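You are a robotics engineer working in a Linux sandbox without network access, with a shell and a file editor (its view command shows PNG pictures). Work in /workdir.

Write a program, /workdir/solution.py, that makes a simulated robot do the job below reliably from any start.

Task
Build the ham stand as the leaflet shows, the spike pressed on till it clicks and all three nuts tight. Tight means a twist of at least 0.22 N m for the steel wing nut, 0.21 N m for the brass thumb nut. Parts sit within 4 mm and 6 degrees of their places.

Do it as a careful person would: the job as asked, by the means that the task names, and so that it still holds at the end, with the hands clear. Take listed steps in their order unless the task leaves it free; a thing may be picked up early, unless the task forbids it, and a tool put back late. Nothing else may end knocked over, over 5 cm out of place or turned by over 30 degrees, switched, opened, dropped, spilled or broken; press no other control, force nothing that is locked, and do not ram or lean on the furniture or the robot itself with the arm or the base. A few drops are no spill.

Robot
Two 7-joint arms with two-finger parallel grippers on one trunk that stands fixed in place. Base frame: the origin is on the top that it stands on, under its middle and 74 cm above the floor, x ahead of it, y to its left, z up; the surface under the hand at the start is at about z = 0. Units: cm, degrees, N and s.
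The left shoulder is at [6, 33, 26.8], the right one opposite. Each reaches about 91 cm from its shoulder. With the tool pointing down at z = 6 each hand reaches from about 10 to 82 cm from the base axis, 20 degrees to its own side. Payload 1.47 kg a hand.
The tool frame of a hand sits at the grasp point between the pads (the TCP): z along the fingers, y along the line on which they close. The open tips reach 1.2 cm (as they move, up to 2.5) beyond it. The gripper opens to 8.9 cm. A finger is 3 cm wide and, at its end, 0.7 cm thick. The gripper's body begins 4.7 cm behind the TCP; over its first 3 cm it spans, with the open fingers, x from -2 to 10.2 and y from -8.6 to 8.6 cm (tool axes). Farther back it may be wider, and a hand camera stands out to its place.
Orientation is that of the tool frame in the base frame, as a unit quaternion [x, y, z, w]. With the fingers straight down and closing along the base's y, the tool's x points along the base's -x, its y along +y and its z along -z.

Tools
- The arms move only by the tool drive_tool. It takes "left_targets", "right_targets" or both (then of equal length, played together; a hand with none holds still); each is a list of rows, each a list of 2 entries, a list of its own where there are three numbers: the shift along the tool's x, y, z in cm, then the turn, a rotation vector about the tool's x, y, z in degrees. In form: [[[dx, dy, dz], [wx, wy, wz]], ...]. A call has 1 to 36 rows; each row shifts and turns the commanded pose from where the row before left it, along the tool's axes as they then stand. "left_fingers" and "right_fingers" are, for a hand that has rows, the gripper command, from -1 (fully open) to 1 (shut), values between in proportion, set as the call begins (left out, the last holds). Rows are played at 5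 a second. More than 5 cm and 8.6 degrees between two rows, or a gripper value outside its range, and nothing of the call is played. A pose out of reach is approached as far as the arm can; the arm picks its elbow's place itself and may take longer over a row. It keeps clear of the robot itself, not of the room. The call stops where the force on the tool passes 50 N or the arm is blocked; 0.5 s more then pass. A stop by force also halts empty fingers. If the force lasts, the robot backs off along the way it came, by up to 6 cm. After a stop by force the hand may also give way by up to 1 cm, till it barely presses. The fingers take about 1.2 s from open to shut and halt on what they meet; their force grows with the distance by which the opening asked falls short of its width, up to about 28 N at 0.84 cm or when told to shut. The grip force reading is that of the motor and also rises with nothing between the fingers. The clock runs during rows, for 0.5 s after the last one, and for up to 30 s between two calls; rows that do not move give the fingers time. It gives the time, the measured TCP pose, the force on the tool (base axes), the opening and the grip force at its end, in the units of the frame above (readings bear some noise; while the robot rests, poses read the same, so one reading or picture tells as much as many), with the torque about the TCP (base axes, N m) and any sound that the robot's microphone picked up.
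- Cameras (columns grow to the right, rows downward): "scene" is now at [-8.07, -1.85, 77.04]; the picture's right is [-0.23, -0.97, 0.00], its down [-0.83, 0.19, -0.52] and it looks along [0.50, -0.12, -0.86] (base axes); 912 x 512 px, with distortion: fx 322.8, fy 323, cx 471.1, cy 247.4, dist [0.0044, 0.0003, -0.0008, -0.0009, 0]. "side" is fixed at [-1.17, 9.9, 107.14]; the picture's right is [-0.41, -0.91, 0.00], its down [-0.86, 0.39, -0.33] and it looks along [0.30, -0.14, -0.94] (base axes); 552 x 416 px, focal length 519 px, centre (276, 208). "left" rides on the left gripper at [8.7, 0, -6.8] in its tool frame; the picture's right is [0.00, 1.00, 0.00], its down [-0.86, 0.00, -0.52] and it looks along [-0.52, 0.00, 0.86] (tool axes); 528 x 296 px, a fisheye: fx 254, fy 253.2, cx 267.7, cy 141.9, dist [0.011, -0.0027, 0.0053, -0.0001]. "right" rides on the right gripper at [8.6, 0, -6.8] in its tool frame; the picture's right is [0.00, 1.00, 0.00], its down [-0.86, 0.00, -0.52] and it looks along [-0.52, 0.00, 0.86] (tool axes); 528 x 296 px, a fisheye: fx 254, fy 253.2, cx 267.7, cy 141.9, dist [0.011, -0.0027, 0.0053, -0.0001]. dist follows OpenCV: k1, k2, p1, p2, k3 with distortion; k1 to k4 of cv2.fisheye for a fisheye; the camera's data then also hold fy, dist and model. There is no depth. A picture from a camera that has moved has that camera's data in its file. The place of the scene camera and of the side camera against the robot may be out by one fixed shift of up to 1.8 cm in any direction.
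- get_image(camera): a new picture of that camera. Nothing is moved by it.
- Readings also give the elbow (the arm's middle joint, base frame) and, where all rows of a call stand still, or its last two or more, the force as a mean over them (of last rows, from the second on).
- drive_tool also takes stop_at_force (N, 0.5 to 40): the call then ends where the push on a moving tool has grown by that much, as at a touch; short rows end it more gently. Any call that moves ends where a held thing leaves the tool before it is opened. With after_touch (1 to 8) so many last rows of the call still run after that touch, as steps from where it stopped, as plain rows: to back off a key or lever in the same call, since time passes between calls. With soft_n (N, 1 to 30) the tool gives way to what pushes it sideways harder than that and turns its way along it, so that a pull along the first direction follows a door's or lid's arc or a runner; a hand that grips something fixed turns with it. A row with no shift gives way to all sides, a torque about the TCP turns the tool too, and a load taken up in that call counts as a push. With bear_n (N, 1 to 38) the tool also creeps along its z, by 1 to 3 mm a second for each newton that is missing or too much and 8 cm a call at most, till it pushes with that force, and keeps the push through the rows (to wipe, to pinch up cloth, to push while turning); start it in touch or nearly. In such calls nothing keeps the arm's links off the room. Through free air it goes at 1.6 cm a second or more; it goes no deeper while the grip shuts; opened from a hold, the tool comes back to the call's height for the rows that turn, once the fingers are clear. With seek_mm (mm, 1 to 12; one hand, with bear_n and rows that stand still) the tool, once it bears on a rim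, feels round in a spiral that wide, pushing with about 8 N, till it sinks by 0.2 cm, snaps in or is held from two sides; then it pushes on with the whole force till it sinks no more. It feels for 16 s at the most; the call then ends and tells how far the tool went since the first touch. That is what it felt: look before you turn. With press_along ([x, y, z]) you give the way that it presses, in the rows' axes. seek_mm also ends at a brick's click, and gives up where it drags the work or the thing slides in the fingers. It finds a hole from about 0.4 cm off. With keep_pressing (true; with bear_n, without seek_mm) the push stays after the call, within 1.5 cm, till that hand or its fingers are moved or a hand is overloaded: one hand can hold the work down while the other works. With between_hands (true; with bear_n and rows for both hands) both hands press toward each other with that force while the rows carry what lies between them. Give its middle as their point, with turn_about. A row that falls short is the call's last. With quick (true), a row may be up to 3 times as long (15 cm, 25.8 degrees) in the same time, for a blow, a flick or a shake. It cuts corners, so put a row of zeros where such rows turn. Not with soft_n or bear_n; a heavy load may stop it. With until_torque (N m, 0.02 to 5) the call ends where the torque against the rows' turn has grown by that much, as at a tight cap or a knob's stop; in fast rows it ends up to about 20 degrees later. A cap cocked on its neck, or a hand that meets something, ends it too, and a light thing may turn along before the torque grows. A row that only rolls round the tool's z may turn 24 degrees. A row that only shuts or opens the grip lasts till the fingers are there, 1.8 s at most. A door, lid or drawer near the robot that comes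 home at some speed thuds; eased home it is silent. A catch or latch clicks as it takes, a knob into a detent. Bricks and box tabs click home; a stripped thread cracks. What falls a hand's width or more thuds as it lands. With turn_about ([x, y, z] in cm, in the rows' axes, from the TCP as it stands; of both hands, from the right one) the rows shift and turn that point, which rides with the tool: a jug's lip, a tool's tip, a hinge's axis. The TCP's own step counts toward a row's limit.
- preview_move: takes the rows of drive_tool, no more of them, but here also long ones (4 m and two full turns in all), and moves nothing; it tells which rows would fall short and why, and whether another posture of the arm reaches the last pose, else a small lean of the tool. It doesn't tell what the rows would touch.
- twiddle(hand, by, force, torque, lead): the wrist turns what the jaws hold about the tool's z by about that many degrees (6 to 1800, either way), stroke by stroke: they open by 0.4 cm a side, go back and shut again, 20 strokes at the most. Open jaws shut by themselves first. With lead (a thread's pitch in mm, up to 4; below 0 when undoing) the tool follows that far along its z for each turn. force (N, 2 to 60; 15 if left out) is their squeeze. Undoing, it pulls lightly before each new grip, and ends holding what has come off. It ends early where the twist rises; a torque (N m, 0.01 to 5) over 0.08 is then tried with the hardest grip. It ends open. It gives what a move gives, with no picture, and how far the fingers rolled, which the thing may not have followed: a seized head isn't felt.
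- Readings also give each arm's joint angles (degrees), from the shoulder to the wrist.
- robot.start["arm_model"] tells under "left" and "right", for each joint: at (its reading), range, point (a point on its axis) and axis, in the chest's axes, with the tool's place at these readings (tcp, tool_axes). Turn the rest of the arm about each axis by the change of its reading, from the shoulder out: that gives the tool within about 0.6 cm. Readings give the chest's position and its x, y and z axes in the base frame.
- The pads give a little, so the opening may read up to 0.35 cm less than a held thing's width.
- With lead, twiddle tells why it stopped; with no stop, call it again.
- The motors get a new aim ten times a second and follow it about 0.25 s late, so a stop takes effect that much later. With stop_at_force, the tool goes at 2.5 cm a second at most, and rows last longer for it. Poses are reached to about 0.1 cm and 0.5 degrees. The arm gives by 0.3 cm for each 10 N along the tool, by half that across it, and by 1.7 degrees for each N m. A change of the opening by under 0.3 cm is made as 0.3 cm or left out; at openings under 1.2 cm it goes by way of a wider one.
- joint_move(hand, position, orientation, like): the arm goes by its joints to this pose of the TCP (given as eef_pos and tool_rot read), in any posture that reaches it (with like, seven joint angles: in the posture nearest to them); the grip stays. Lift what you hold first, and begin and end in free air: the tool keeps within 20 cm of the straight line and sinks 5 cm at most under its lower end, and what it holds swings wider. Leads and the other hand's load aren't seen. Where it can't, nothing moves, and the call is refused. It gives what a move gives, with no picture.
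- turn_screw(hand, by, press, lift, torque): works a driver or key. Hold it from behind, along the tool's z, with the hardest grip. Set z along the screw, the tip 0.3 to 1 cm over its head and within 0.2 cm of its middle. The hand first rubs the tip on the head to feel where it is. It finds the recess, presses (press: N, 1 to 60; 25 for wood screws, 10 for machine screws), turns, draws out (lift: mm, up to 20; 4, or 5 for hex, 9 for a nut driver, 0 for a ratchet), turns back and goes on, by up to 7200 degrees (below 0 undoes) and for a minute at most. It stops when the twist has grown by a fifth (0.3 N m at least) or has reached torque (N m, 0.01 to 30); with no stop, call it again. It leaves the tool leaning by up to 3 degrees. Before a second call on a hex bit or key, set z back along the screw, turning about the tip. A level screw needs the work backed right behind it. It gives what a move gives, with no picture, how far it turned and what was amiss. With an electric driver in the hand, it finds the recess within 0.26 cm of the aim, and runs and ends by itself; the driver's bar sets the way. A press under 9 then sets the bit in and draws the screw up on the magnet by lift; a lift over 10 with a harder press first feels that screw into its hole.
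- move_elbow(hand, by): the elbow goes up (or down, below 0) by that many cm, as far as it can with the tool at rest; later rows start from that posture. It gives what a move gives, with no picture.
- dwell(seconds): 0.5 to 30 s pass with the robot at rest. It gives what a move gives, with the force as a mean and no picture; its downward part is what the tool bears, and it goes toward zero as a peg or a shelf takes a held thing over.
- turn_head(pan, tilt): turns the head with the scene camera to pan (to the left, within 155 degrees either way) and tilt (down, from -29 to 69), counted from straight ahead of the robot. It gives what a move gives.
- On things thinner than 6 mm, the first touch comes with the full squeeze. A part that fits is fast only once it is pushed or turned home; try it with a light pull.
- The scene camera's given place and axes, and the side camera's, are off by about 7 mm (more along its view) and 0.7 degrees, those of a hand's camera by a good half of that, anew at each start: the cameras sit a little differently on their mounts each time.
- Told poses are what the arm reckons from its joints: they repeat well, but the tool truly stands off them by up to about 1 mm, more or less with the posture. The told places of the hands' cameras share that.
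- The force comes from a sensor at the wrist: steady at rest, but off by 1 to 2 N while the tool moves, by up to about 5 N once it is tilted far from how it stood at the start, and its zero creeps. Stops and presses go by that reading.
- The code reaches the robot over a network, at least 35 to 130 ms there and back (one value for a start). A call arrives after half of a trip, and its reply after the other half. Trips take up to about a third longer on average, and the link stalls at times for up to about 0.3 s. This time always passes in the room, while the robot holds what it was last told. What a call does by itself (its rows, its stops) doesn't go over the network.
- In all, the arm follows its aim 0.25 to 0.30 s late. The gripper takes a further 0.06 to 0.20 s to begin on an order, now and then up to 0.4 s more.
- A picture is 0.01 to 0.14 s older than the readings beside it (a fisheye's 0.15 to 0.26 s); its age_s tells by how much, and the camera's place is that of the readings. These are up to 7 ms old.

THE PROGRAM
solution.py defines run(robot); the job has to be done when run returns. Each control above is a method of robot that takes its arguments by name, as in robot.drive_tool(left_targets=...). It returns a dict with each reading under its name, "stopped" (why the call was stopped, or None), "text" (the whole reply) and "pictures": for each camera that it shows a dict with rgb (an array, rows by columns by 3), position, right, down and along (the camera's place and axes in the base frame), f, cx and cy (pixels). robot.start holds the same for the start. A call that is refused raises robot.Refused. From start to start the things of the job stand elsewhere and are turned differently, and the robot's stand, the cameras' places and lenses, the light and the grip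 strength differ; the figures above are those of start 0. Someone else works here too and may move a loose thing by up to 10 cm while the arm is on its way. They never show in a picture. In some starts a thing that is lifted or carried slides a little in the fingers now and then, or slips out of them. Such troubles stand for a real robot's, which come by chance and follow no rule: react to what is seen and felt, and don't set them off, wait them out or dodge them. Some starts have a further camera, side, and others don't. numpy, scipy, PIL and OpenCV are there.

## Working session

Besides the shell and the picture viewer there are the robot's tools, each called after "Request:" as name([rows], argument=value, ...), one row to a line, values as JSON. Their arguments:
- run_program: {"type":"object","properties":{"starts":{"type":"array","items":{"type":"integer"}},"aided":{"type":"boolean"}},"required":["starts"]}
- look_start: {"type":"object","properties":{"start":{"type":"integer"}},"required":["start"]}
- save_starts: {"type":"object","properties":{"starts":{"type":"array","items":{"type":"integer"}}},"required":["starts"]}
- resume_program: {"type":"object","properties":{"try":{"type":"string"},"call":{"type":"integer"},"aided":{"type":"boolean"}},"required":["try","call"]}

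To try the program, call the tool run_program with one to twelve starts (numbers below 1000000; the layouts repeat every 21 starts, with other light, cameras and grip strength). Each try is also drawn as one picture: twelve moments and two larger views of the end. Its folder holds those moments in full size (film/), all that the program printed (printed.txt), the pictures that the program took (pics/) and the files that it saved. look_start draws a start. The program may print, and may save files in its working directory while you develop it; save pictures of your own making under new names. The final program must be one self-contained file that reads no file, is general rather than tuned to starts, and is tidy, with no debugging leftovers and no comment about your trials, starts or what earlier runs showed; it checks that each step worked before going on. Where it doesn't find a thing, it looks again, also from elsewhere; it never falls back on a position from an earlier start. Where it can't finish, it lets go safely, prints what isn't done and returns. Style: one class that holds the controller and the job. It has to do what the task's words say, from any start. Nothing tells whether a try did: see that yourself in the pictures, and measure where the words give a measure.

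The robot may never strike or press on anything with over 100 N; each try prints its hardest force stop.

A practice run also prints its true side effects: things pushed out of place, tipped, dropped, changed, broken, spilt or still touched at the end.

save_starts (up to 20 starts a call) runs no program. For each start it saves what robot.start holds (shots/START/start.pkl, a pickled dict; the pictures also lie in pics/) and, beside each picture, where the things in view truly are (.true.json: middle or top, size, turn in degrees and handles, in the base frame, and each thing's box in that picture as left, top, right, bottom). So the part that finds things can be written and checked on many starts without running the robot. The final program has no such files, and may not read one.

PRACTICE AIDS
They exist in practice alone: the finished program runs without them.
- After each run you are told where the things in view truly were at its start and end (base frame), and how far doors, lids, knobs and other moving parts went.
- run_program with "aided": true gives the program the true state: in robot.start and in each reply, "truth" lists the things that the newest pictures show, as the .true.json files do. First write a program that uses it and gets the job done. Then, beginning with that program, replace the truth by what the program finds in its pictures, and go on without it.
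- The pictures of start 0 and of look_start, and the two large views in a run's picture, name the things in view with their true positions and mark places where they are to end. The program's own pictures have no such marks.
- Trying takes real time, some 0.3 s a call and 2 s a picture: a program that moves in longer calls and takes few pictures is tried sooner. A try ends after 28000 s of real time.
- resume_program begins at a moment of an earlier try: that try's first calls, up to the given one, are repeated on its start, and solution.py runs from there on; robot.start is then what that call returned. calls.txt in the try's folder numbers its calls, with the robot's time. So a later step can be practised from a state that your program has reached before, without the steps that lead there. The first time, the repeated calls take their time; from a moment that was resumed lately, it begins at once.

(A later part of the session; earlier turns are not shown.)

```bash
cd /workdir; cat src/c2_pictures.py src/c3_head.py src/d_arm.py
```

```text
# Each material's ranges of warmth, greenness and lightness: logarithms against the blue table.
MATERIALS = {
    "table": ((-0.25, 0.16), (-0.07, 0.07), (-0.8, 0.4)),
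    "wood": ((0.7, 1.4), (-0.055, 0.07), (-0.8, 1.0)),
    "brown": ((0.56, 1.4), (-0.2, -0.05), (-1.8, -0.15)),
    "red": ((0.7, 3.0), (-1.5, -0.22), (-2.0, 0.5)),
    "brass": ((0.7, 3.0), (0.075, 1.0), (-1.2, 1.0)),
    "black": ((0.27, 0.56), (-0.12, 0.03), (-2.0, -0.22)),
    "steel": ((0.17, 0.62), (-0.1, 0.04), (0.13, 2.0)),
    "pale": ((0.3, 1.5), (-0.3, 0.2), (-1.0, 2.0))}


def material_maps(rgb):
    """For each material, how surely each pixel shows it, from 0 to 1."""
    logs = np.log(cv2.GaussianBlur(rgb.astype(np.float32), (0, 0), 0.7) + 6)
    blueness = np.where(logs[..., 1] > np.log(45), logs[..., 2] - logs[..., 0], -1)
    table = np.median(logs[blueness >= np.percentile(blueness, 98) - 0.15], axis=0)
    red, green, blue = np.moveaxis(logs - table, 2, 0)
    features = (red - blue, green - (red + blue) / 2, (red + green + blue) / 3)
    return {name: np.prod([np.clip(0.5 + np.minimum(value - low, high - value) / blur, 0, 1)
                           for value, (low, high), blur in zip(features, ranges, (0.14, 0.04, 0.2))],
                          axis=0) for name, ranges in MATERIALS.items()}


def pixels(lens, points):
    """Where points of a fisheye camera's own frame lie in its picture."""
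    off_axis = np.hypot(points[..., 0], points[..., 1]) + 1e-9
    angle = np.arctan2(off_axis, points[..., 2])
    scale = angle * np.polyval([*lens["dist"][::-1], 1], angle ** 2) / off_axis
    return points[..., :2] * scale[..., None] * (lens["f"], lens["fy"]) + (lens["cx"], lens["cy"])


def sight_lines(lens, places):
    """The directions, in a fisheye camera's own frame, that pixels look along."""
    flat = (places - (lens["cx"], lens["cy"])) / (lens["f"], lens["fy"])
    angle = radius = np.linalg.norm(flat, axis=-1, keepdims=True)
    for _ in range(4):
        angle = radius / np.polyval([*lens["dist"][::-1], 1], angle ** 2)
    return np.concatenate([unit(flat) * np.sin(angle), np.cos(angle)], axis=-1)


def sample(image, places, smooth=cv2.INTER_LINEAR):
    """The image at a table of pixel places; zero beyond its border."""
    return cv2.remap(image, places.astype(np.float32), None, smooth)


def nearest_edges(image, places, across, window):
    """How far across its line each place lies from the picture's edge there, and how clear it is."""
    steps = np.arange(-window - 1.5, window + 1.6, 0.5)
    lines = places[:, None] + steps[:, None] * across[:, None]
    along = across[:, None, ::-1] * (0.8, -0.8)
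    profile = sum(sample(image, lines + k * along, cv2.INTER_CUBIC) for k in (-1, 0, 1)) / 3
    slope = np.linalg.norm(profile[:, 3:] - profile[:, :-3], axis=2) / 1.5
    steps = (steps[4:-1] + steps[1:-4]) / 2
    before, here, after = slope[:, :-2], slope[:, 1:-1], slope[:, 2:]
    merit = here * ((here >= before) & (here > after)) * np.exp(-(steps / window) ** 2 / 0.72)
    best = np.arange(len(places)), merit.argmax(axis=1)
    fraction = 0.25 * (before - after) / np.minimum(before - 2 * here + after, -1e-6)
    return (steps[best[1]] + np.clip(fraction[best], -0.5, 0.5),
            np.clip((here[best] - 3) / 12, 0, 1) * (merit[best] > 0))


class HamStand:
    """Finds the parts with the hands' cameras and builds the stand, step by step.

    A thing has a pose (where it is or was last; sure, if it has been seen there). While it is held
    it has a hand and a grip, its pose in the tool frame. Once mounted it has a host and a seat,
    its pose in the host's frame. Whatever goes amiss raises a RuntimeError and is tried again.
    """

    def __init__(self, robot):
        self.robot = robot
        self.readings = dict(robot.start)
        self.arms = {hand: self.read_arm(hand) for hand in HANDS}
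        self.mounts = {hand: np.eye(4) for hand in HANDS}
        self.calibrated = set()
        self.grippers, self.barred = {}, []
        self.settled, self.parking, self.clicked = True, False, False
        self.table = Record(pose=np.eye(4), half=np.array([150, 150]))
        self.things = [Record(kind=kind, shape=kind.shape, pose=None, sure=False, hand=None,
                              grip=None, plan=None, host=None, seat=None, done=False)
                       for kind in [BOARD, LEAFLET] + [step[0] for step in STEPS]]
        self.board = self.things[0]
    # ------------------------------------------------------------------ readings

    def call(self, control, **arguments):
        try:
            reply = getattr(self.robot, control)(**arguments)
        except self.robot.Refused as refusal:
            raise RuntimeError(f"{control} was refused: {refusal}")
        self.readings.update(reply)
        self.settled = control == "dwell"
        self.clicked |= "heard: snap" in reply["text"]
        return reply

    def tool(self, hand):
        return pose(self.readings[hand + "_eef_pos"],
                    Rotation.from_quat(self.readings[hand + "_tool_rot"]).as_matrix())

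    def joints(self, hand):
        return np.array(self.readings[hand + "_joint angles"], float)

    def width(self, hand):
        return self.readings[hand + "_width"]

    def force(self, hand):
        return np.array(self.readings[hand + "_ft_force"], float)

    def rest(self, seconds=0.5):
        return self.call("dwell", seconds=seconds)

    # ---------------------------------------------------------------- kinematics

    def read_arm(self, hand):
        """The arm's joint axes, tool and collision balls with all joints at zero."""
        model = self.robot.start["arm_model"][hand]
        chain = pose(self.readings["chest position"], np.array(self.readings["chest axes"]).T)
        points, axes = [], []
        for angle, point, axis in zip(model["at"], np.array(model["point"]), model["axis"]):
            points.append(carry(chain, point[None])[0])
            axes.append(chain[:3, :3] @ unit(axis))
            chain = chain @ pose(point) @ turn(axis, -angle) @ pose(-point)
        tool = chain @ pose(model["tcp"], np.array(model["tool_axes"]).T)
        mirror = (1, 1 if hand == "right" else -1, 1)
        return Record(points=np.array(points), axes=np.array(axes), tool=tool,
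                      limits=np.array(model["range"]).T, shoulder=points[0],
                      link=np.r_[ARM_BALLS[:, 0], [7] * len(HAND_BALLS)].astype(int),
                      balls=np.vstack([points[0] + ARM_BALLS[:, 1:4] * mirror,
                                       carry(tool, HAND_BALLS[:, :3])]),
                      radii=np.r_[ARM_BALLS[:, 4], HAND_BALLS[:, 3]])

    def links(self, hand, joints):
        """For each row of joint angles, how the base and the seven links are moved."""
        arm = self.arms[hand]
        joints = np.radians(np.atleast_2d(joints))
        frames = np.tile(np.eye(4), (8, len(joints), 1, 1))
        for k, (point, axis) in enumerate(zip(arm.points, arm.axes)):
            step = frames[0].copy()
            step[:, :3, :3] = Rotation.from_rotvec(joints[:, k, None] * axis).as_matrix()
            step[:, :3, 3] = point - step[:, :3, :3] @ point
            frames[k + 1] = frames[k] @ step
        return frames

    def tool_at(self, hand, joints):
        return self.links(hand, joints)[7] @ self.arms[hand].tool

    def balls(self, hand, joints):
        arm = self.arms[hand]
        frames = self.links(hand, joints)[arm.link]
        return np.einsum("bnij,bj->nbi", frames[..., :3, :], np.c_[arm.balls, arm.link * 0 + 1])

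    def solve(self, hand, goals, seeds, rounds=25):
        """Joint angles for tool poses, with each seed's third joint kept; NaN where it fails."""
        arm, free = self.arms[hand], [0, 1, 3, 4, 5, 6]
        joints = np.array(seeds, float)
        busy = np.arange(len(joints))
        for _ in range(rounds):
            frames = self.links(hand, joints[busy])
            tools = frames[7] @ arm.tool
            twist = goals[busy, :3, :3] @ tools[:, :3, :3].transpose(0, 2, 1)
            error = np.c_[(goals[busy, :3, 3] - tools[:, :3, 3]) / 30,
                          Rotation.from_matrix(twist).as_rotvec()]
            axes = np.einsum("knij,kj->nki", frames[free][..., :3, :3], arm.axes[free])
            points = np.einsum("knij,kj->nki", frames[free][..., :3, :],
                               np.c_[arm.points[free], np.ones(6)])
            slopes = np.dstack([np.cross(axes, tools[:, None, :3, 3] - points) / 30, axes])
            step = np.linalg.solve(slopes @ slopes.transpose(0, 2, 1) + 1e-3 * np.eye(6),
                                   slopes @ error[..., None])[..., 0]
            step /= np.maximum(1, np.abs(step).max(axis=1, keepdims=True) / 0.5)
            joints[np.ix_(busy, free)] += np.degrees(step)
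            busy = busy[np.linalg.norm(error, axis=1) > 1e-3]
            if not len(busy):
                break
        joints[busy] = np.nan
        middle = arm.limits.mean(axis=0)
        return (joints - middle + 180) % 360 - 180 + middle

    def seeds(self, hand, goals, swivel, flipped):
        """Elbow-up postures that point at the goals; a flipped wrist reaches nearer to the base."""
        arm = self.arms[hand]
        towards = goals[:, :3, 3] - 22 * goals[:, :3, 2] - arm.shoulder
        heading = np.degrees(np.arctan2(towards[:, 1], towards[:, 0])) * arm.axes[0, 2]
        wrist = (150 * np.sign(swivel), -50) if flipped else (0, 65)
        seeds = np.tile([0, 5, swivel, 110, *wrist, 0.0], (len(goals), 1))
        seeds[:, 0] = heading - swivel
        twist = self.tool_at(hand, seeds)[:, :3, :3].transpose(0, 2, 1) @ goals[:, :3, :3]
        roll = np.arctan2(twist[:, 1, 0] - twist[:, 0, 1], twist[:, 0, 0] + twist[:, 1, 1])
        seeds[:, 6] = np.degrees(roll) * np.sign(arm.axes[6] @ arm.tool[:3, 2])
        return seeds

    # ----------------------------------------------------------------- clearance

    def own_room(self, hand, joints):
        """Least distance of the arm from itself, the trunk and the other arm's column."""
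        arm, other = self.arms[hand], self.arms[self.other(hand)]
        balls = self.balls(hand, joints)
        inner, outer, links = arm.link <= 2, arm.link >= 5, slice(len(ARM_BALLS) + 1)
        gaps = (np.linalg.norm(balls[:, inner, None] - balls[:, None, outer], axis=3)
                - arm.radii[inner, None] - arm.radii[outer])
        column = np.linalg.norm((other.balls - other.shoulder)[:, :2], axis=1) < 1.5
        fixed = np.vstack([TRUNK_BALLS[2:], np.c_[other.balls[column], other.radii[column]]])
        return np.min([gaps.min(axis=(1, 2)), self.pillar_room(self.tool_at(hand, joints)),
                       self.ball_gap(balls[:, links], arm.radii[links], fixed)], axis=0)

    def pillar_room(self, tools):
        """How far the gripper, open or shut, keeps from the feet and columns of the robot."""
        outline = np.vstack([self.hand_shape(OPEN).probes[::2], self.hand_shape(OPEN).corners,
                             self.hand_shape(1.8, fingers).corners])
        pillars = [(0, 0, 0, 4.2, 5), (-2, 0, -0.1, 3.4, 80)]
        for x, y, _ in (arm.shoulder for arm in self.arms.values()):
            pillars += [(x + 1.3, y, 0, 5.4, 6), (x, y, 0, 5.2, 30)]
        room = np.full(len(tools), 8.0)
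        for x, y, slant, radius, top in pillars:
            near = np.linalg.norm(tools[:, :2, 3] - (x, y), axis=1) < 28
            xs, ys, zs = np.moveaxis(carry(tools[near], outline), 2, 0)
            gaps = np.maximum(np.hypot(xs - x - slant * zs, ys - y) - radius, zs - top - 1)
            room[near] = np.minimum(room[near], gaps.min(axis=1) - GUARD)
        return room

    @staticmethod
    def ball_gap(balls, radii, others):
        distances = np.linalg.norm(balls[:, :, None] - others[:, :3], axis=3)
        return (distances - radii[:, None] - others[:, 3]).min(axis=(1, 2))

    def arms_gap(self, hand, joints, other_joints):
        """Least distance between the two arms, with room for the other's fingers."""
        other = self.other(hand)
        others = np.vstack([np.c_[self.balls(other, other_joints)[0], self.arms[other].radii],
                            np.r_[self.tool_at(other, other_joints)[0, :3, 3], 6.0]])
        balls = np.hstack([self.balls(hand, joints), self.tool_at(hand, joints)[:, None, :3, 3]])
        return self.ball_gap(balls, np.r_[self.arms[hand].radii, 3.0], others)

    def obstacles(self, but=()):
        return [thing for thing in self.things if thing.pose is not None
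                and thing.hand is None and not any(thing is skipped for skipped in but)]

    def arm_room(self, hand, joints, but=()):
        """Least distance of the arm's links from the table and the things on it."""
        arm = self.arms[hand]
        moving = (arm.link > 1) & (arm.link < 7)
        balls, radii = self.balls(hand, joints)[:, moving], arm.radii[moving]
        gaps = balls[..., 2] - radii
        for thing in self.obstacles(but):
            local = carry(inverse(thing.pose), balls)
            near = np.linalg.norm(local - thing.shape.middle, axis=2) < thing.shape.radius + 12
            depth = np.max([depth_in(body, local[near]) for body in thing.shape.solids], axis=0)
            gaps[near] = np.minimum(gaps[near], -depth - (radii * near)[near])
        return gaps.min(axis=1)

    def room(self, model, poses, things, enough=4.0):
        """Least distance of a model, at each of its poses, from the things."""
        gaps = np.full(len(poses), float(enough))
        for thing in things:
            local = inverse(thing.pose) @ poses
            middles = carry(local, model.middle[None])[:, 0]
            near = np.flatnonzero(np.linalg.norm(middles - thing.shape.middle, axis=1)
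                                  < model.radius + thing.shape.radius + enough)
            for moved, still, frames in ((model, thing.shape, local[near]),
                                         (thing.shape, model, inverse(local[near]))):
                points = carry(frames, moved.probes)
                low, high = still.corners.min(axis=0), still.corners.max(axis=0)
                row, column = np.nonzero(((points > low - enough) & (points < high + enough))
                                         .all(axis=2))
                depth = np.max([depth_in(body, points[row, column]) for body in still.solids],
                               axis=0)
                np.minimum.at(gaps, near[row], -depth)
        return gaps

    @staticmethod
    def height(model, poses):
        """Least distance of a model, at each of its poses, from the table."""
        return carry(poses, model.corners)[..., 2].min(axis=-1)

    def postures(self, hand, courses, but=()):
        """For each course of tool poses, the best posture at its first pose and what it costs.

        The cost is infinite where the arm cannot follow the course.
        """
        courses = np.asarray(courses)
        low, high = self.arms[hand].limits
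        spare = np.array([15, 12, 15, 3, 12, 12, 12])
        shoulder = np.r_[self.arms[self.other(hand)].shoulder + 5 * Z, 16.0][None]
        best, costs = np.zeros((len(courses), 7)), np.full(len(courses), np.inf)
        for swivel, flipped in SWIVELS:
            rows = np.flatnonzero(costs > 1 + abs(swivel) / 60 + 3 * flipped)
            if not len(rows):
                break
            joints = self.seeds(hand, courses[rows, 0], swivel, flipped)
            cost = np.zeros(len(rows))
            for k in range(courses.shape[1]):
                solved = self.solve(hand, courses[rows, k], joints)
                good = ((solved > low + spare) & (solved < high - spare)).all(axis=1)
                if k:
                    good &= (np.abs(solved - joints) < 75).all(axis=1)
                first = (first if k else solved)[good]
                rows, joints, cost = rows[good], solved[good], cost[good]
                if not len(rows):
                    break
                room = np.minimum(self.own_room(hand, joints), self.arm_room(hand, joints, but))
                slack = (np.minimum(joints - low, high - joints) - spare).min(axis=1)
                crowding = -self.ball_gap(self.balls(hand, joints), self.arms[hand].radii, shoulder)
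                cost = np.maximum(cost, np.where(room < 0.3, np.inf, np.clip(5 - room, 0, 5) ** 2 / 5
                                                 + np.clip(crowding, 0, None) / 2
                                                 + np.clip(25 - slack, 0, 25) / 12))
            cost += abs(swivel) / 60 + 3 * flipped
            better = cost < costs[rows]
            best[rows[better]], costs[rows[better]] = first[better], cost[better]
        return best, costs

    # -------------------------------------------------------------------- motion

    @staticmethod
    def other(hand):
        return HANDS[1 - HANDS.index(hand)]

    def load(self, hand):
        return next((thing for thing in self.things if thing.hand == hand), None)

    def hand_shape(self, width, build=gripper):
        key = round(width * 10), build
        if key not in self.grippers:
            self.grippers[key] = build(key[0] / 10)
        return self.grippers[key]

    def gaps(self, hand, postures):
        """For each posture, the distances that have to be kept on a way through free air."""
        tools, things, load = self.tool_at(hand, postures), self.obstacles(), self.load(hand)
        model = self.hand_shape(self.width(hand))
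        gaps = [self.own_room(hand, postures) + 2.5, self.arm_room(hand, postures),
                self.arms_gap(hand, postures, self.joints(self.other(hand))) + 2.5,
                self.room(model, tools, things), self.height(model, tools)]
        if load:
            gaps += [self.room(load.shape, tools @ load.grip, things),
                     self.height(load.shape, tools @ load.grip)]
        return np.array(gaps)

    def way_is_clear(self, hand, start, end):
        """Near its ends, the way between two postures may be as tight as the ends themselves."""
        way = np.linspace(start, end, int(np.abs(end - start).max() / 2) + 3)
        gaps = self.gaps(hand, way)
        ease = np.clip(1.3 - np.abs(way - way[[0, -1], None]).max(axis=2) / 12, 0, 1)
        allowance = np.clip(BERTH + 0.3 - gaps[:, [0, -1], None], 0, None) * ease
        return (gaps + allowance.max(axis=1)).min() > BERTH

    def raised(self, hand, joints):
        """Postures with the tool drawn back or lifted and, higher up, also made upright."""
        tool = self.tool_at(hand, joints)[0]
        lean = np.cross(tool[:3, 2], -Z)
        upright = pose(tool[:3, 3], turn(lean + 1e-9, np.degrees(np.arccos(
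            np.clip(-tool[2, 2], -1, 1))))[:3, :3] @ tool[:3, :3])
        inward = unit((self.arms[hand].shoulder - tool[:3, 3]) * (1, 1, 0))
        goals = [goal for by in (5, 10, 16) for goal in (shift(z=by) @ tool, tool @ shift(z=-by))]
        goals += [pose(back * inward + Z * max(level - tool[2, 3], 0)) @ start
                  for start in (tool, upright) for level in (24, 38, 52) for back in (0, 12, -10)]
        solved = self.solve(hand, np.array(goals), np.tile(joints, (len(goals), 1)))
        low, high = self.arms[hand].limits
        good = ((solved > low + 3) & (solved < high - 3) & (np.abs(solved - joints) < 100))
        solved = np.vstack([joints, np.unique(solved[good.all(axis=1)].round(1), axis=0)])
        gaps = self.gaps(hand, solved)
        return solved[(gaps > np.minimum(gaps[:, :1] - 0.2, BERTH)).all(axis=0)]

    def route(self, hand, goal):
        """The shortest clear chain of postures to the goal, by way of raised ones if need be."""
        start = self.joints(hand)
        high = [np.r_[joints[0] + joints[2], PARKED[1:6], joints[6]] for joints in (start, goal)]
        stops = np.vstack([self.raised(hand, start), high, self.raised(hand, goal)[::-1]])
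        changes = np.abs(stops[:, None] - stops)
        costs = changes.max(axis=2) + 0.2 * changes.sum(axis=2) + 40
        cleared = set()
        for _ in range(250):
            _, before = dijkstra(costs, indices=0, return_predecessors=True)
            chain = [len(stops) - 1]
            while chain[0] > 0:
                chain.insert(0, before[chain[0]])
            if chain[0] < 0:
                break
            for leg in set(zip(chain, chain[1:])) - cleared:
                if not self.way_is_clear(hand, *stops[list(leg)]):
                    costs[leg] = costs[leg[::-1]] = np.inf
                    break
                cleared.add(leg)
            else:
                return stops[chain[1:]]
        return None

    def travel(self, hand, goal):
        """Takes the arm to a posture by its joints, the other arm giving way."""
        self.make_way(hand, goal)
        route = self.route(hand, goal)
        if route is None:
            raise RuntimeError(f"no clear way for the {hand} arm")
        for end in route:
            start = self.joints(hand)
            change = np.abs(end - start)
            if change.max() < 0.5:
                continue
            legs = int(max(change[:6].max() / 70, change[6] / 170)) + 1
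            for joints in np.linspace(start, end, legs + 1)[1:]:
                tool = self.tool_at(hand, joints)[0]
                reply = self.call("joint_move", hand=hand, position=tool[:3, 3].tolist(),
                                  orientation=Rotation.from_matrix(tool[:3, :3]).as_quat().tolist(),
                                  like=joints.tolist())
                if reply["stopped"]:
                    raise RuntimeError(f"the {hand} arm was stopped: {reply['stopped']}")

    def make_way(self, hand, goal):
        """Parks the other arm, turned away, if it stands near the way to this posture."""
        other = self.other(hand)
        way = np.linspace(self.joints(hand), goal, 12)
        now = self.joints(other)
        if self.parking or self.arms_gap(hand, way, now).min() > 9:
            return
        parks = [np.r_[heading, PARKED[1:6]] for heading in (-70, -40, -100, -10)]
        parks += [np.r_[shoulder, 10, -45 - shoulder, 95, 0, 95] for shoulder in (50, 85, 115)]
        park = max((np.r_[joints, np.clip(now[6], -90, 90)] for joints in parks), key=lambda joints:
                   min(self.arms_gap(hand, way, joints).min(), 12) - np.abs(joints - now).max() / 100)
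        self.parking = True
        try:
            self.travel(other, park)
        finally:
            self.parking = False

    def rows(self, hand, goal, step):
        """The rows that drive the tool straight to a pose, in the whole mm that the arm takes."""
        start = self.tool(hand)
        distance, angle = gap_between(start, goal)
        count = int(max(distance / step, angle / 8)) + 1
        way = np.round(goal[:3, 3] - start[:3, 3], 1) / count
        spin = turn_between(start, goal) / count * (angle > FINEST_TURN)
        rows, axes = [], start[:3, :3]
        for _ in range(count):
            rows.append([(axes.T @ way).tolist(), spin.tolist()])
            axes = axes @ Rotation.from_rotvec(spin, degrees=True).as_matrix()
        return rows

    def approach(self, hand, posture, tool):
        """Goes to a posture from which the tool can drive on to a pose; else that pose is barred."""
        self.barred.append((hand, tool))
        self.travel(hand, posture)
        preview = self.robot.preview_move(**{hand + "_targets": self.rows(hand, tool, 2.0)})
        if "fall short" in preview["text"]:
            raise RuntimeError(f"the {hand} hand cannot reach in there")
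        self.barred.pop()

    def move(self, hand, goal, step=3.0, **options):
        """Drives the tool straight to a pose; tells whether the call was stopped."""
        rows = self.rows(hand, goal, step)
        for first in range(0, len(rows), 36):
            if self.drive(hand, rows[first:first + 36], **options):
                return True
        return False

    def drive(self, hand, rows, **options):
        return self.call("drive_tool", **{hand + "_targets": rows}, **options)["stopped"]

    def lift(self, hand, by, step=1.0, **options):
        return self.move(hand, shift(z=by) @ self.tool(hand), step, **options)

    def set_opening(self, hand, width):
        self.drive(hand, [STILL], **{hand + "_fingers": max(1 - 2 * width / OPEN, -1.0)})
```

```bash
cd /workdir; cat src/e_vision.py src/f_plan.py
```

```text
    # -------------------------------------------------------------------- seeing

    def look(self, hand):
        """Takes a picture with this hand's camera, and notes where the robot then stands."""
        if not self.settled:
            self.rest()
        lens = self.robot.get_image(camera=hand)["pictures"][hand]
        axes = Rotation.from_matrix(np.c_[lens["right"], lens["down"], lens["along"]]).as_matrix()
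        screens, balls = [], [TRUNK_BALLS]
        for side in HANDS:
            arm, load = self.arms[side], self.load(side)
            grip = self.hand_shape(self.width(side), fingers if side == hand else gripper)
            screens += [(None, grip, self.tool(side))]
            screens += [(load, load.shape, self.tool(side) @ load.grip)] if load else []
            shown = arm.link < (6 if side == hand else 8)
            balls.append(np.c_[self.balls(side, self.joints(side))[0], arm.radii + 1][shown])
        return Record(hand=hand, tool=self.tool(hand), told=pose(lens["position"], axes), lens=lens,
                      image=lens["rgb"].astype(np.float32), maps=material_maps(lens["rgb"]),
                      screens=screens, balls=np.vstack(balls), shades=[])

    def eye(self, view):
        return view.told @ self.mounts[view.hand]

    def project(self, view, points):
        eye = self.eye(view)
        return pixels(view.lens, (points - eye[:3, 3]) @ eye[:3, :3])

    def behind_robot(self, view, points, but=None, margin=0.15):
        eye = self.eye(view)[:3, 3]
        rays, centres = points - eye, view.balls[:, :3] - eye
        lengths, along = (rays ** 2).sum(axis=1, keepdims=True), rays @ centres.T
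        nearest = np.clip(along / lengths, 0, 1)
        hidden = (nearest ** 2 * lengths - 2 * nearest * along + (centres ** 2).sum(axis=1)
                  < view.balls[:, 3] ** 2).any(axis=1)
        for owner, model, at in view.screens:
            if owner is None or owner is not but:
                hidden |= self.behind(view, model, at, points, margin)
        return hidden

    def behind(self, view, model, at, points, margin):
        local = carry(inverse(at), np.vstack([self.eye(view)[:3, 3], points]))
        return shadowed(model, local[0], local[1:], margin)

    def known(self, but):
        return [thing for thing in self.obstacles([but]) if thing.sure]

    def in_sight(self, view, points, but=None):
        """Which points the picture shows, given the robot and all things but this one."""
        places = self.project(view, points) - (view.lens["cx"], view.lens["cy"])
        seen = (np.abs(places) < np.array(view.image.shape[1::-1]) / 2 - 14).all(axis=1)
        seen &= np.linalg.norm(places, axis=1) < 1.05 * view.lens["f"]
        seen &= ~self.behind_robot(view, points, but)
        for thing in self.known(but):
            seen &= ~self.behind(view, thing.shape, thing.pose, points, 0.06)
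        return seen

    def open_edges(self, view, thing, at):
        """The points on a thing's edges that a picture would show, were the thing there."""
        model = thing.shape
        eye = carry(inverse(at), self.eye(view)[None, :3, 3])[0]
        facing = (model.normals * unit(eye - model.points)[:, None]).sum(axis=2)
        chosen = np.flatnonzero((facing.max(axis=1) > 0.02)
                                & (model.sharp | (facing.min(axis=1) < 0.02)))
        chosen = chosen[~shadowed(model, eye, model.points[chosen], -0.02)]
        return chosen[self.in_sight(view, carry(at, model.points[chosen]), thing)]

    def edge_misses(self, view, thing, at, chosen, window):
        """Per edge point: its place, pixels missed, their change per cm moved, and clearness."""
        points = carry(at, thing.shape.points[chosen])
        places = self.project(view, points)
        slopes = (self.project(view, points[:, None] + 0.01 * np.eye(3)) - places[:, None]) / 0.01
        along = unit(np.einsum("ni,nij->nj", thing.shape.tangents[chosen] @ at[:3, :3].T, slopes))
        across = along[:, ::-1] * (-1, 1)
        misses, clearness = nearest_edges(view.image, places, across, window)
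        return points, misses, np.einsum("nij,nj->ni", slopes, across), clearness

    def fit(self, thing, at, views, spread, windows=(4, 3, 2, 2, 1.5), axes=np.eye(3), mount=False):
        """Moves a thing's model until its edges lie on those in the pictures.

        Spread is how far, along and about the axes, it may well be off. With mount, the camera's
        seat on the hand is fitted too. Gives the pose and the share of the edges that were found.
        """
        hand = views[0].hand
        spread = np.r_[spread[:3], np.radians(spread[3:]), MOUNT_SPREAD if mount else [1e-6] * 6,
                       np.repeat([0.025 if mount or view.hand in self.calibrated else 0.6
                                  for view in views], 3)]
        total, found = np.zeros(len(spread)), 0.0
        for window in windows:
            pivot = carry(at, thing.shape.middle[None])[0]
            rows, misses, clearness = [], [], []
            for k, view in enumerate(views):
                chosen = self.open_edges(view, thing, at)
                if not len(chosen):
                    continue
                jitter, eye = slice(12 + 3 * k, 15 + 3 * k), self.eye(view)
                points, missed, slopes, clear = self.edge_misses(
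                    view, thing, pose(total[jitter]) @ at, chosen, window)
                row = np.zeros((len(chosen), len(spread)))
                row[:, :12] = np.c_[slopes @ axes, np.cross(points - pivot, slopes) @ axes,
                                    -slopes @ eye[:3, :3],
                                    -np.cross(points - eye[:3, 3], slopes) @ eye[:3, :3]]
                row[:, jitter] = slopes
                rows.append(row), misses.append(missed), clearness.append(clear)
            if not rows:
                return at, 0.0
            rows, misses, clearness = map(np.concatenate, (rows, misses, clearness))
            step = np.zeros(len(spread))
            for k in range(8):
                left = misses - rows @ step
                weights = clearness / (1 + (left / (window * max(0.2, 0.8 - 0.2 * k))) ** 2) / 0.4
                step = np.linalg.solve((rows.T * weights) @ rows + np.diag(spread ** -2),
                                       (rows.T * weights) @ misses - total / spread ** 2)
            total += step
            at = nudged(pose(pivot), np.r_[axes @ step[:3], axes @ step[3:6]]) @ pose(-pivot) @ at
            self.mounts[hand] = self.mounts[hand] @ nudged(np.eye(4), step[6:12] * mount)
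            found = np.mean(np.minimum(2 * clearness, 1) * (np.abs(misses - rows @ step) < 0.8))
        return at, found

    def outline(self, view, kind, at, margin=0.3):
        """Points that have to show a part's colour, and points just beside it that must not."""
        model = kind.shape
        eye = carry(inverse(at), self.eye(view)[None, :3, 3])[0]
        rays = unit(model.skin - eye)
        slant = (rays * model.facing).sum(axis=1)
        shown = (slant < -0.15) & ~shadowed(model, eye, model.skin, -0.03)
        if kind.colour == "steel":  # it is bright only where it mirrors what is above the table
            shown &= (rays - 2 * slant[:, None] * model.facing) @ at[2, :3] > 0.15
        margin = max(margin, 0.3, 2.5 * np.linalg.norm(eye - model.middle) / view.lens["f"])
        some = slice(None, None, len(model.points) // 150 + 1)
        aside = margin * unit(np.cross(model.points[some] - eye, model.tangents[some]))
        beside = np.vstack([model.points[some] + aside, model.points[some] - aside])
        beside = beside[~shadowed(model, eye, 3 * beside - 2 * eye, 0.6 * margin)]
        return carry(at, model.skin[shown]), carry(at, beside)

    def likeness(self, thing, at, view):
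        """How well a picture shows the thing at this pose, and what share of it could be seen."""
        inside, beside = self.outline(view, thing.kind, at)
        seen = self.in_sight(view, inside, thing)
        if not seen.any():
            return 0.0, 0.0
        on, off = (sample(view.maps[thing.kind.colour], self.project(view, points)[None])[0]
                   for points in (inside, beside))
        return on[seen].mean() - (off * self.in_sight(view, beside, thing)).mean(), seen.mean()

    def ground(self, view):
        """Points at table height behind every third pixel."""
        height, width = view.image.shape[:2]
        eye = self.eye(view)
        rays = sight_lines(view.lens, np.dstack(np.meshgrid(np.arange(1, width, 3),
                                                            np.arange(1, height, 3))))
        rays = rays @ eye[:3, :3].T
        return eye[:3, 3] + rays * eye[2, 3] / np.maximum(-rays[..., 2:], 0.1)

    def unexplained(self, view, but=None):
        """A mask of the table's pixels that neither the robot nor a known thing covers."""
        ground = self.ground(view)
        points = ground.reshape(-1, 3)
        if not view.shades:
            view.shades.append((None, self.behind_robot(view, points, margin=0.4)))
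        covered = view.shades[0][1] | (self.inland(points) < 1.5)
        for thing in self.known(but):
            shade = next((shade for at, shade in view.shades if at is thing.pose), None)
            if shade is None:
                shade = self.behind(view, thing.shape, thing.pose, points, 0.3)
                view.shades.append((thing.pose, shade))
            covered |= shade
        return cv2.resize(1 - covered.reshape(ground.shape[:2]).astype(np.float32),
                          view.image.shape[1::-1])

    def likely_spots(self, kind, rest, layers, area):
        """The places in an area (corner, corner) where the pictures agree on a part's colour."""
        step = np.clip(kind.shape.radius / 5, 0.4, 2)
        skin = carry(rest, kind.shape.skin)[kind.shape.facing @ rest[2, :3] > -0.3]
        height = skin[:, 2].max() if kind.colour == "steel" else skin[:, 2].mean()
        grid = np.dstack(np.broadcast_arrays(
            *np.meshgrid(*[np.arange(low, high, step) for low, high in zip(*area)]), height))
        sums = sum(sample(layer, self.project(view, grid)) for view, layer in layers)
        heat = cv2.GaussianBlur(sums[..., 0] / (sums[..., 1] + 0.7) * (self.inland(grid) > 1),
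                                (0, 0), kind.shape.radius / step / 3)
        peaks = (heat == cv2.dilate(heat, np.ones((9, 9)))) & (heat > 0.04)
        return grid[peaks][np.argsort(-heat[peaks])[:8]] * (1, 1, 0)

    def best_poses(self, kind, rest, layers, spot):
        """Tries a part's outline at places and turns round a spot; gives two scores and poses."""
        def scores(centre, yaws, reach):
            offsets = np.array([(x, y, 0) for x in range(-3, 4) for y in range(-3, 4)]) * reach / 3
            sums = np.zeros((len(yaws), len(offsets), 2))
            for row, yaw in zip(sums, yaws):
                for view, layer in layers:
                    inside, beside = self.outline(view, kind, pose(centre) @ turn(Z, yaw) @ rest,
                                                  reach / 4)
                    if len(inside):
                        on, off = (sample(layer, self.project(view, points + offsets[:, None]))
                                   .mean(axis=1) for points in (inside, beside))
                        row += on - off * (1, 0)
            table = sums[..., 0] / (sums[..., 1] + 0.25)
            return sorted(zip(table.max(axis=1), yaws, centre + offsets[table.argmax(axis=1)]),
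                          key=lambda trial: -trial[0])

        full = 360 / len(kind.symmetries) if rest[2, 2] ** 2 > 0.99 else 360
        reach = max(kind.shape.radius / 2, 1.2)
        coarse = scores(spot, np.arange(0, full, 15.0), reach)
        turned = [trial for trial in coarse if 60 < (trial[1] - coarse[0][1]) % full < full - 60]
        found = []
        for score, yaw, centre in coarse[:1] + turned[:1]:
            for k in range(1, 4) if score > 0.12 else ():
                score, yaw, centre = scores(centre, yaw + np.array([-15, 0, 15]) / 2 ** k,
                                            reach / 2.5 ** k)[0]
            found.append((score, pose(centre) @ turn(Z, yaw) @ rest))
        return found

    def sightings(self, thing, views, rests, area=TABLE_AREA):
        """What the pictures show that could be this thing, resting: merits and poses, best first."""
        kind, found = thing.kind, []
        layers = [(view, np.dstack([view.maps[kind.colour] * mask, mask]))
                  for view in views for mask in [self.unexplained(view, thing)]]
        for rest in rests:
            for spot in self.likely_spots(kind, rest, layers, area):
                middle = spot + carry(rest, kind.shape.middle[None])[0]
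                around = middle + circle(kind.shape.radius / 2, 0, sides=8)
                best = sorted(layers, key=lambda pair: -sample(
                    pair[1], self.project(pair[0], around)[None])[..., 1].mean()
                    / np.linalg.norm(self.eye(pair[0])[:3, 3] - middle))[:4]
                for score, at in self.best_poses(kind, rest, best, spot):
                    if score > 0.2:
                        at, edges = self.fit(thing, at, [view for view, _ in best], RESTING,
                                             (7, 5, 3, 2) if kind.shape.radius > 15 else (3, 2, 2))
                        found.append((np.sqrt(score * edges), at))
        return sorted(found, key=lambda sighting: -sighting[0])

    def find_table(self, views):
        """The table's top as the smallest rectangle round the blue that the pictures show."""
        self.table, points = Record(pose=np.eye(4), half=np.array([150, 150])), []
        for view in views:
            ground = self.ground(view)
            blue = cv2.erode(view.maps["table"], np.ones((7, 7)))[1::3, 1::3] > 0.7
            near = np.linalg.norm(ground - self.eye(view)[:3, 3], axis=2) < 85
            points.append(ground[blue & near & (self.unexplained(view)[1::3, 1::3] > 0.9)])
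        middle, size, angle = cv2.minAreaRect(np.vstack(points)[:, :2].astype(np.float32))
        self.table = Record(pose=shift(*middle) @ turn(Z, angle), half=np.array(size) / 2)

    def inland(self, points):
        """How far points lie from the table's edge."""
        local = carry(inverse(self.table.pose), points)[..., :2]
        return (self.table.half - np.abs(local)).min(axis=-1).astype(np.float32)

    # ------------------------------------------------------------------ planning

    def leans(self, tools, width, weight):
        """The cost of these tool poses' lean; infinite where the hand would touch the table."""
        lean = np.degrees(np.arccos(np.clip(-tools[..., 2, 2], -1, 1)))
        costs = np.where(lean < 76, lean * weight, np.inf)
        upright = np.isfinite(costs)
        costs[upright] += np.where(self.height(self.hand_shape(width), tools[upright]) > 0.22,
                                   0, np.inf)
        return costs

    def efforts(self, hand, thing, tools, width, rise, loaded, sweep=0):
        """What it costs to take or put a thing at these tool poses, and the postures to start from.

        The empty hand comes or goes along its fingers, the loaded one straight up or down by rise.
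        With sweep, the tool also rolls by that much either way.
        """
        things = self.obstacles([thing])
        fixed = [other for other in things if other.host or other is self.board]
        loose = [other for other in things if not (other.host or other is self.board)]
        wide, shut = self.hand_shape(min(width + GAPE, OPEN)), self.hand_shape(width)
        rolls = [tools @ turn(Z, angle) for angle in range(-sweep, sweep + 1, 45)]
        stages = [(shut, shift(z=rise * share) @ tools) for share in (0, 0.3, 0.6, 1)]
        stages += [(wide, poses) for poses in rolls + [tools @ shift(z=-by) for by in (2, 4, HOVER)]]
        stages += [(self.hand_shape(SWEEP), poses) for poses in rolls if sweep]
        sight = carry(tools, np.linspace(EYE, (0, 0, 0), 14))
        costs = np.zeros(len(tools))
        for other in things:
            local = carry(inverse(other.pose), sight)
            for body in (body for body in other.shape.solids if not body.odd):
                costs[(depth_in(body, local) > 0).any(axis=1)] = 5
        for model, poses in stages:
            rows = np.flatnonzero(np.isfinite(costs))
            room = self.room(model, poses[rows], loose, 1.6)
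            clear = (room > 0.35) & (self.room(model, poses[rows], fixed, 0.3) > 0.22)
            costs[rows] = np.where(clear, np.maximum(costs[rows], 2 * (1.6 - room)), np.inf)
        ends = [tools @ shift(z=-HOVER), shift(z=rise) @ tools][::-1 if loaded else 1]
        courses = np.stack([ends[0], tools, ends[1]] + (
            rolls[len(rolls) // 2::-1] + rolls[1:] if sweep else []), axis=1)
        rows, joints = np.flatnonzero(np.isfinite(costs)), np.zeros((len(tools), 7))
        joints[rows], strain = self.postures(hand, courses[rows], [thing])
        costs[rows] += strain
        return costs, joints

    def cheapest(self, hand, thing, tools, costs, *work):
        """For each row of tool poses: the least cost, its column and the posture to start from."""
        wrists = tools[..., :3, 3] - 22 * tools[..., :3, 2]
        outward = wrists - self.arms[hand].shoulder
        stretch = np.linalg.norm(outward, axis=-1)
        costs = np.where(stretch < 73, costs, np.inf)
        for side, barred in self.barred:
            unlike = np.linalg.norm((tools - barred) * (7, 7, 7, 0.3), axis=(-1, -2))
            costs[(unlike < 2) & (side == hand)] = np.inf
        guesses = (costs + np.clip(np.abs(stretch - 46) - 12, 0, None) / 6
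                   + 3 * np.abs((unit(outward)[..., :2] * tools[..., :2, 2]).sum(axis=-1)))
        tried = np.isfinite(costs) & (guesses.argsort(axis=1).argsort(axis=1)
                                      < max(4, 480 // len(tools)))
        totals, joints = np.full(costs.shape, np.inf), np.zeros(costs.shape + (7,))
        totals[tried], joints[tried] = self.efforts(hand, thing, tools[tried], *work)
        best = np.arange(len(tools)), (totals + costs).argmin(axis=1)
        return (totals + costs)[best], best[1], joints[best]

    def pickups(self, hand, thing, grip, chosen):
        """For some holds of a grip: the cost of taking the thing so, the pose and the posture."""
        tools = grip.tools[chosen]
        if thing.hand:
            return np.full(len(tools), 0 if hand == thing.hand else np.inf), tools, tools
        picks = (thing.pose @ thing.kind.symmetries) @ tools[:, None]
        free = self.room(self.hand_shape(min(grip.width + GAPE, OPEN)), thing.pose @ tools,
                         [thing], 0.4) > 0.3
        costs = np.where(free[:, None], self.leans(picks, grip.width, 1 / 30), np.inf)
        costs, column, starts = self.cheapest(hand, thing, picks, costs, grip.width, LIFT, False)
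        return costs, picks[np.arange(len(tools)), column], starts

    def plan(self, thing, frames, frame_costs, stances, rise, plumb=False):
        """The best hand and hold to take a thing to a frame; None if there is no way.

        The frames differ only in place and heading. A stance is a cost and a pose in such a frame.
        A plumb hold has the tool's z on the thing's own.
        """
        best, kind = Record(cost=np.inf), thing.kind
        grips = kind.grips[:1 if plumb else None]
        if thing.hand:
            grips = [Record(tools=inverse(thing.grip)[None], costs=np.zeros(1),
                            width=thing.plan.width)]
        for grip in grips:
            askew = (np.abs(grip.tools[:, :2, 2:]) > (0.06, 0.3)).any(axis=(1, 2))
            own = np.array([np.where(plumb & askew, np.inf, grip.costs + cost + self.leans(
                frames[0] @ stance @ grip.tools, grip.width, 1 / 30)) for cost, stance in stances])
            picks = (thing.pose @ kind.symmetries) @ grip.tools[:, None]
            guesses = (own + (0 if thing.hand else self.leans(picks, grip.width, 1 / 30)
                              .min(axis=1))).ravel()
            order = np.argsort(guesses)[:np.isfinite(guesses).sum()]
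            for batch in np.split(order, [12, 36, 84, 180, 372, 756, 1200])[:-1]:
                if not len(batch) or guesses[batch[0]] + frame_costs.min() + 0.7 > best.cost:
                    break
                stance, hold = np.divmod(batch, len(grip.tools))
                goals = frames @ np.array([stances[k][1] for k in stance])[:, None]
                for hand in HANDS:
                    costs, picks, starts = self.pickups(hand, thing, grip, hold)
                    costs, frame, ends = self.cheapest(
                        hand, thing, goals @ grip.tools[hold][:, None],
                        (costs + own[stance, hold])[:, None] + frame_costs,
                        grip.width, rise, True, 90 * (plumb and kind.pitch > 0))
                    k = costs.argmin()
                    if costs[k] < best.cost:
                        best = Record(cost=costs[k], hand=hand, start=starts[k], pick=picks[k],
                                      end=ends[k], goal=goals[k, frame[k]],
                                      tool=grip.tools[hold[k]], width=grip.width)
        return best if np.isfinite(best.cost) else None

    def plan_seating(self, thing, seat):
        kind = thing.kind
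        turns = SPACER.symmetries if kind.pitch else kind.symmetries
        return self.plan(thing, seat @ turns, np.zeros(len(turns)), [(0, np.eye(4))],
                         kind.entry + 2.5, kind.pitch > 0 or kind is SPIKE)

    def plan_staging(self, thing, seat):
        """A way to put a thing down, upright if it can be, where a hand can take it to its seat."""
        kind = thing.kind
        spots = np.array([(x, y, 0) for x in range(14, 62, 4) for y in range(-60, 61, 4)], float)
        frames = np.array([pose(spot) for spot in spots])
        room = self.room(shape([lathe([(kind.shape.radius, 0), (kind.shape.radius, 9)], sides=8)],
                               spacing=0.6), frames, self.obstacles([thing]), 9)
        hand = min(HANDS, key=lambda side: np.linalg.norm(self.arms[side].shoulder - seat[:3, 3]))
        reach = np.linalg.norm((spots - self.arms[hand].shoulder)[:, :2], axis=1)
        costs = (9 - room) / 3 + np.clip(np.abs(reach - 42) - 12, 0, None) / 3
        costs += np.linalg.norm(spots - thing.pose[:3, 3], axis=1) / 60
        good = (room > 2.5) & (self.inland(spots) > kind.shape.radius + 8)
        headings = np.array([turn(Z, angle) for angle in range(0, 360, 45)])
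        frames = (frames[good, None] @ headings).reshape(-1, 4, 4)
        costs, stances = np.repeat(costs[good], len(headings)), [(0, np.eye(4))]
        if thing.pose[2, 2] < 0.9 and kind in (SPIKE, WING_NUT):
            for angle in (15, 20, 25, -15, -20, -25):
                tipped = turn(Y, angle)
                stances.append(((angle / 14) ** 2,
                                shift(z=-self.height(kind.shape, tipped)) @ tipped))
        as_it_lies = [(0, pose(-thing.pose[:3, 3] * (1, 1, 0)) @ thing.pose)]
        return (self.plan(thing, frames, costs, stances, LIFT)
                or self.plan(thing, frames, costs, as_it_lies, LIFT))
```

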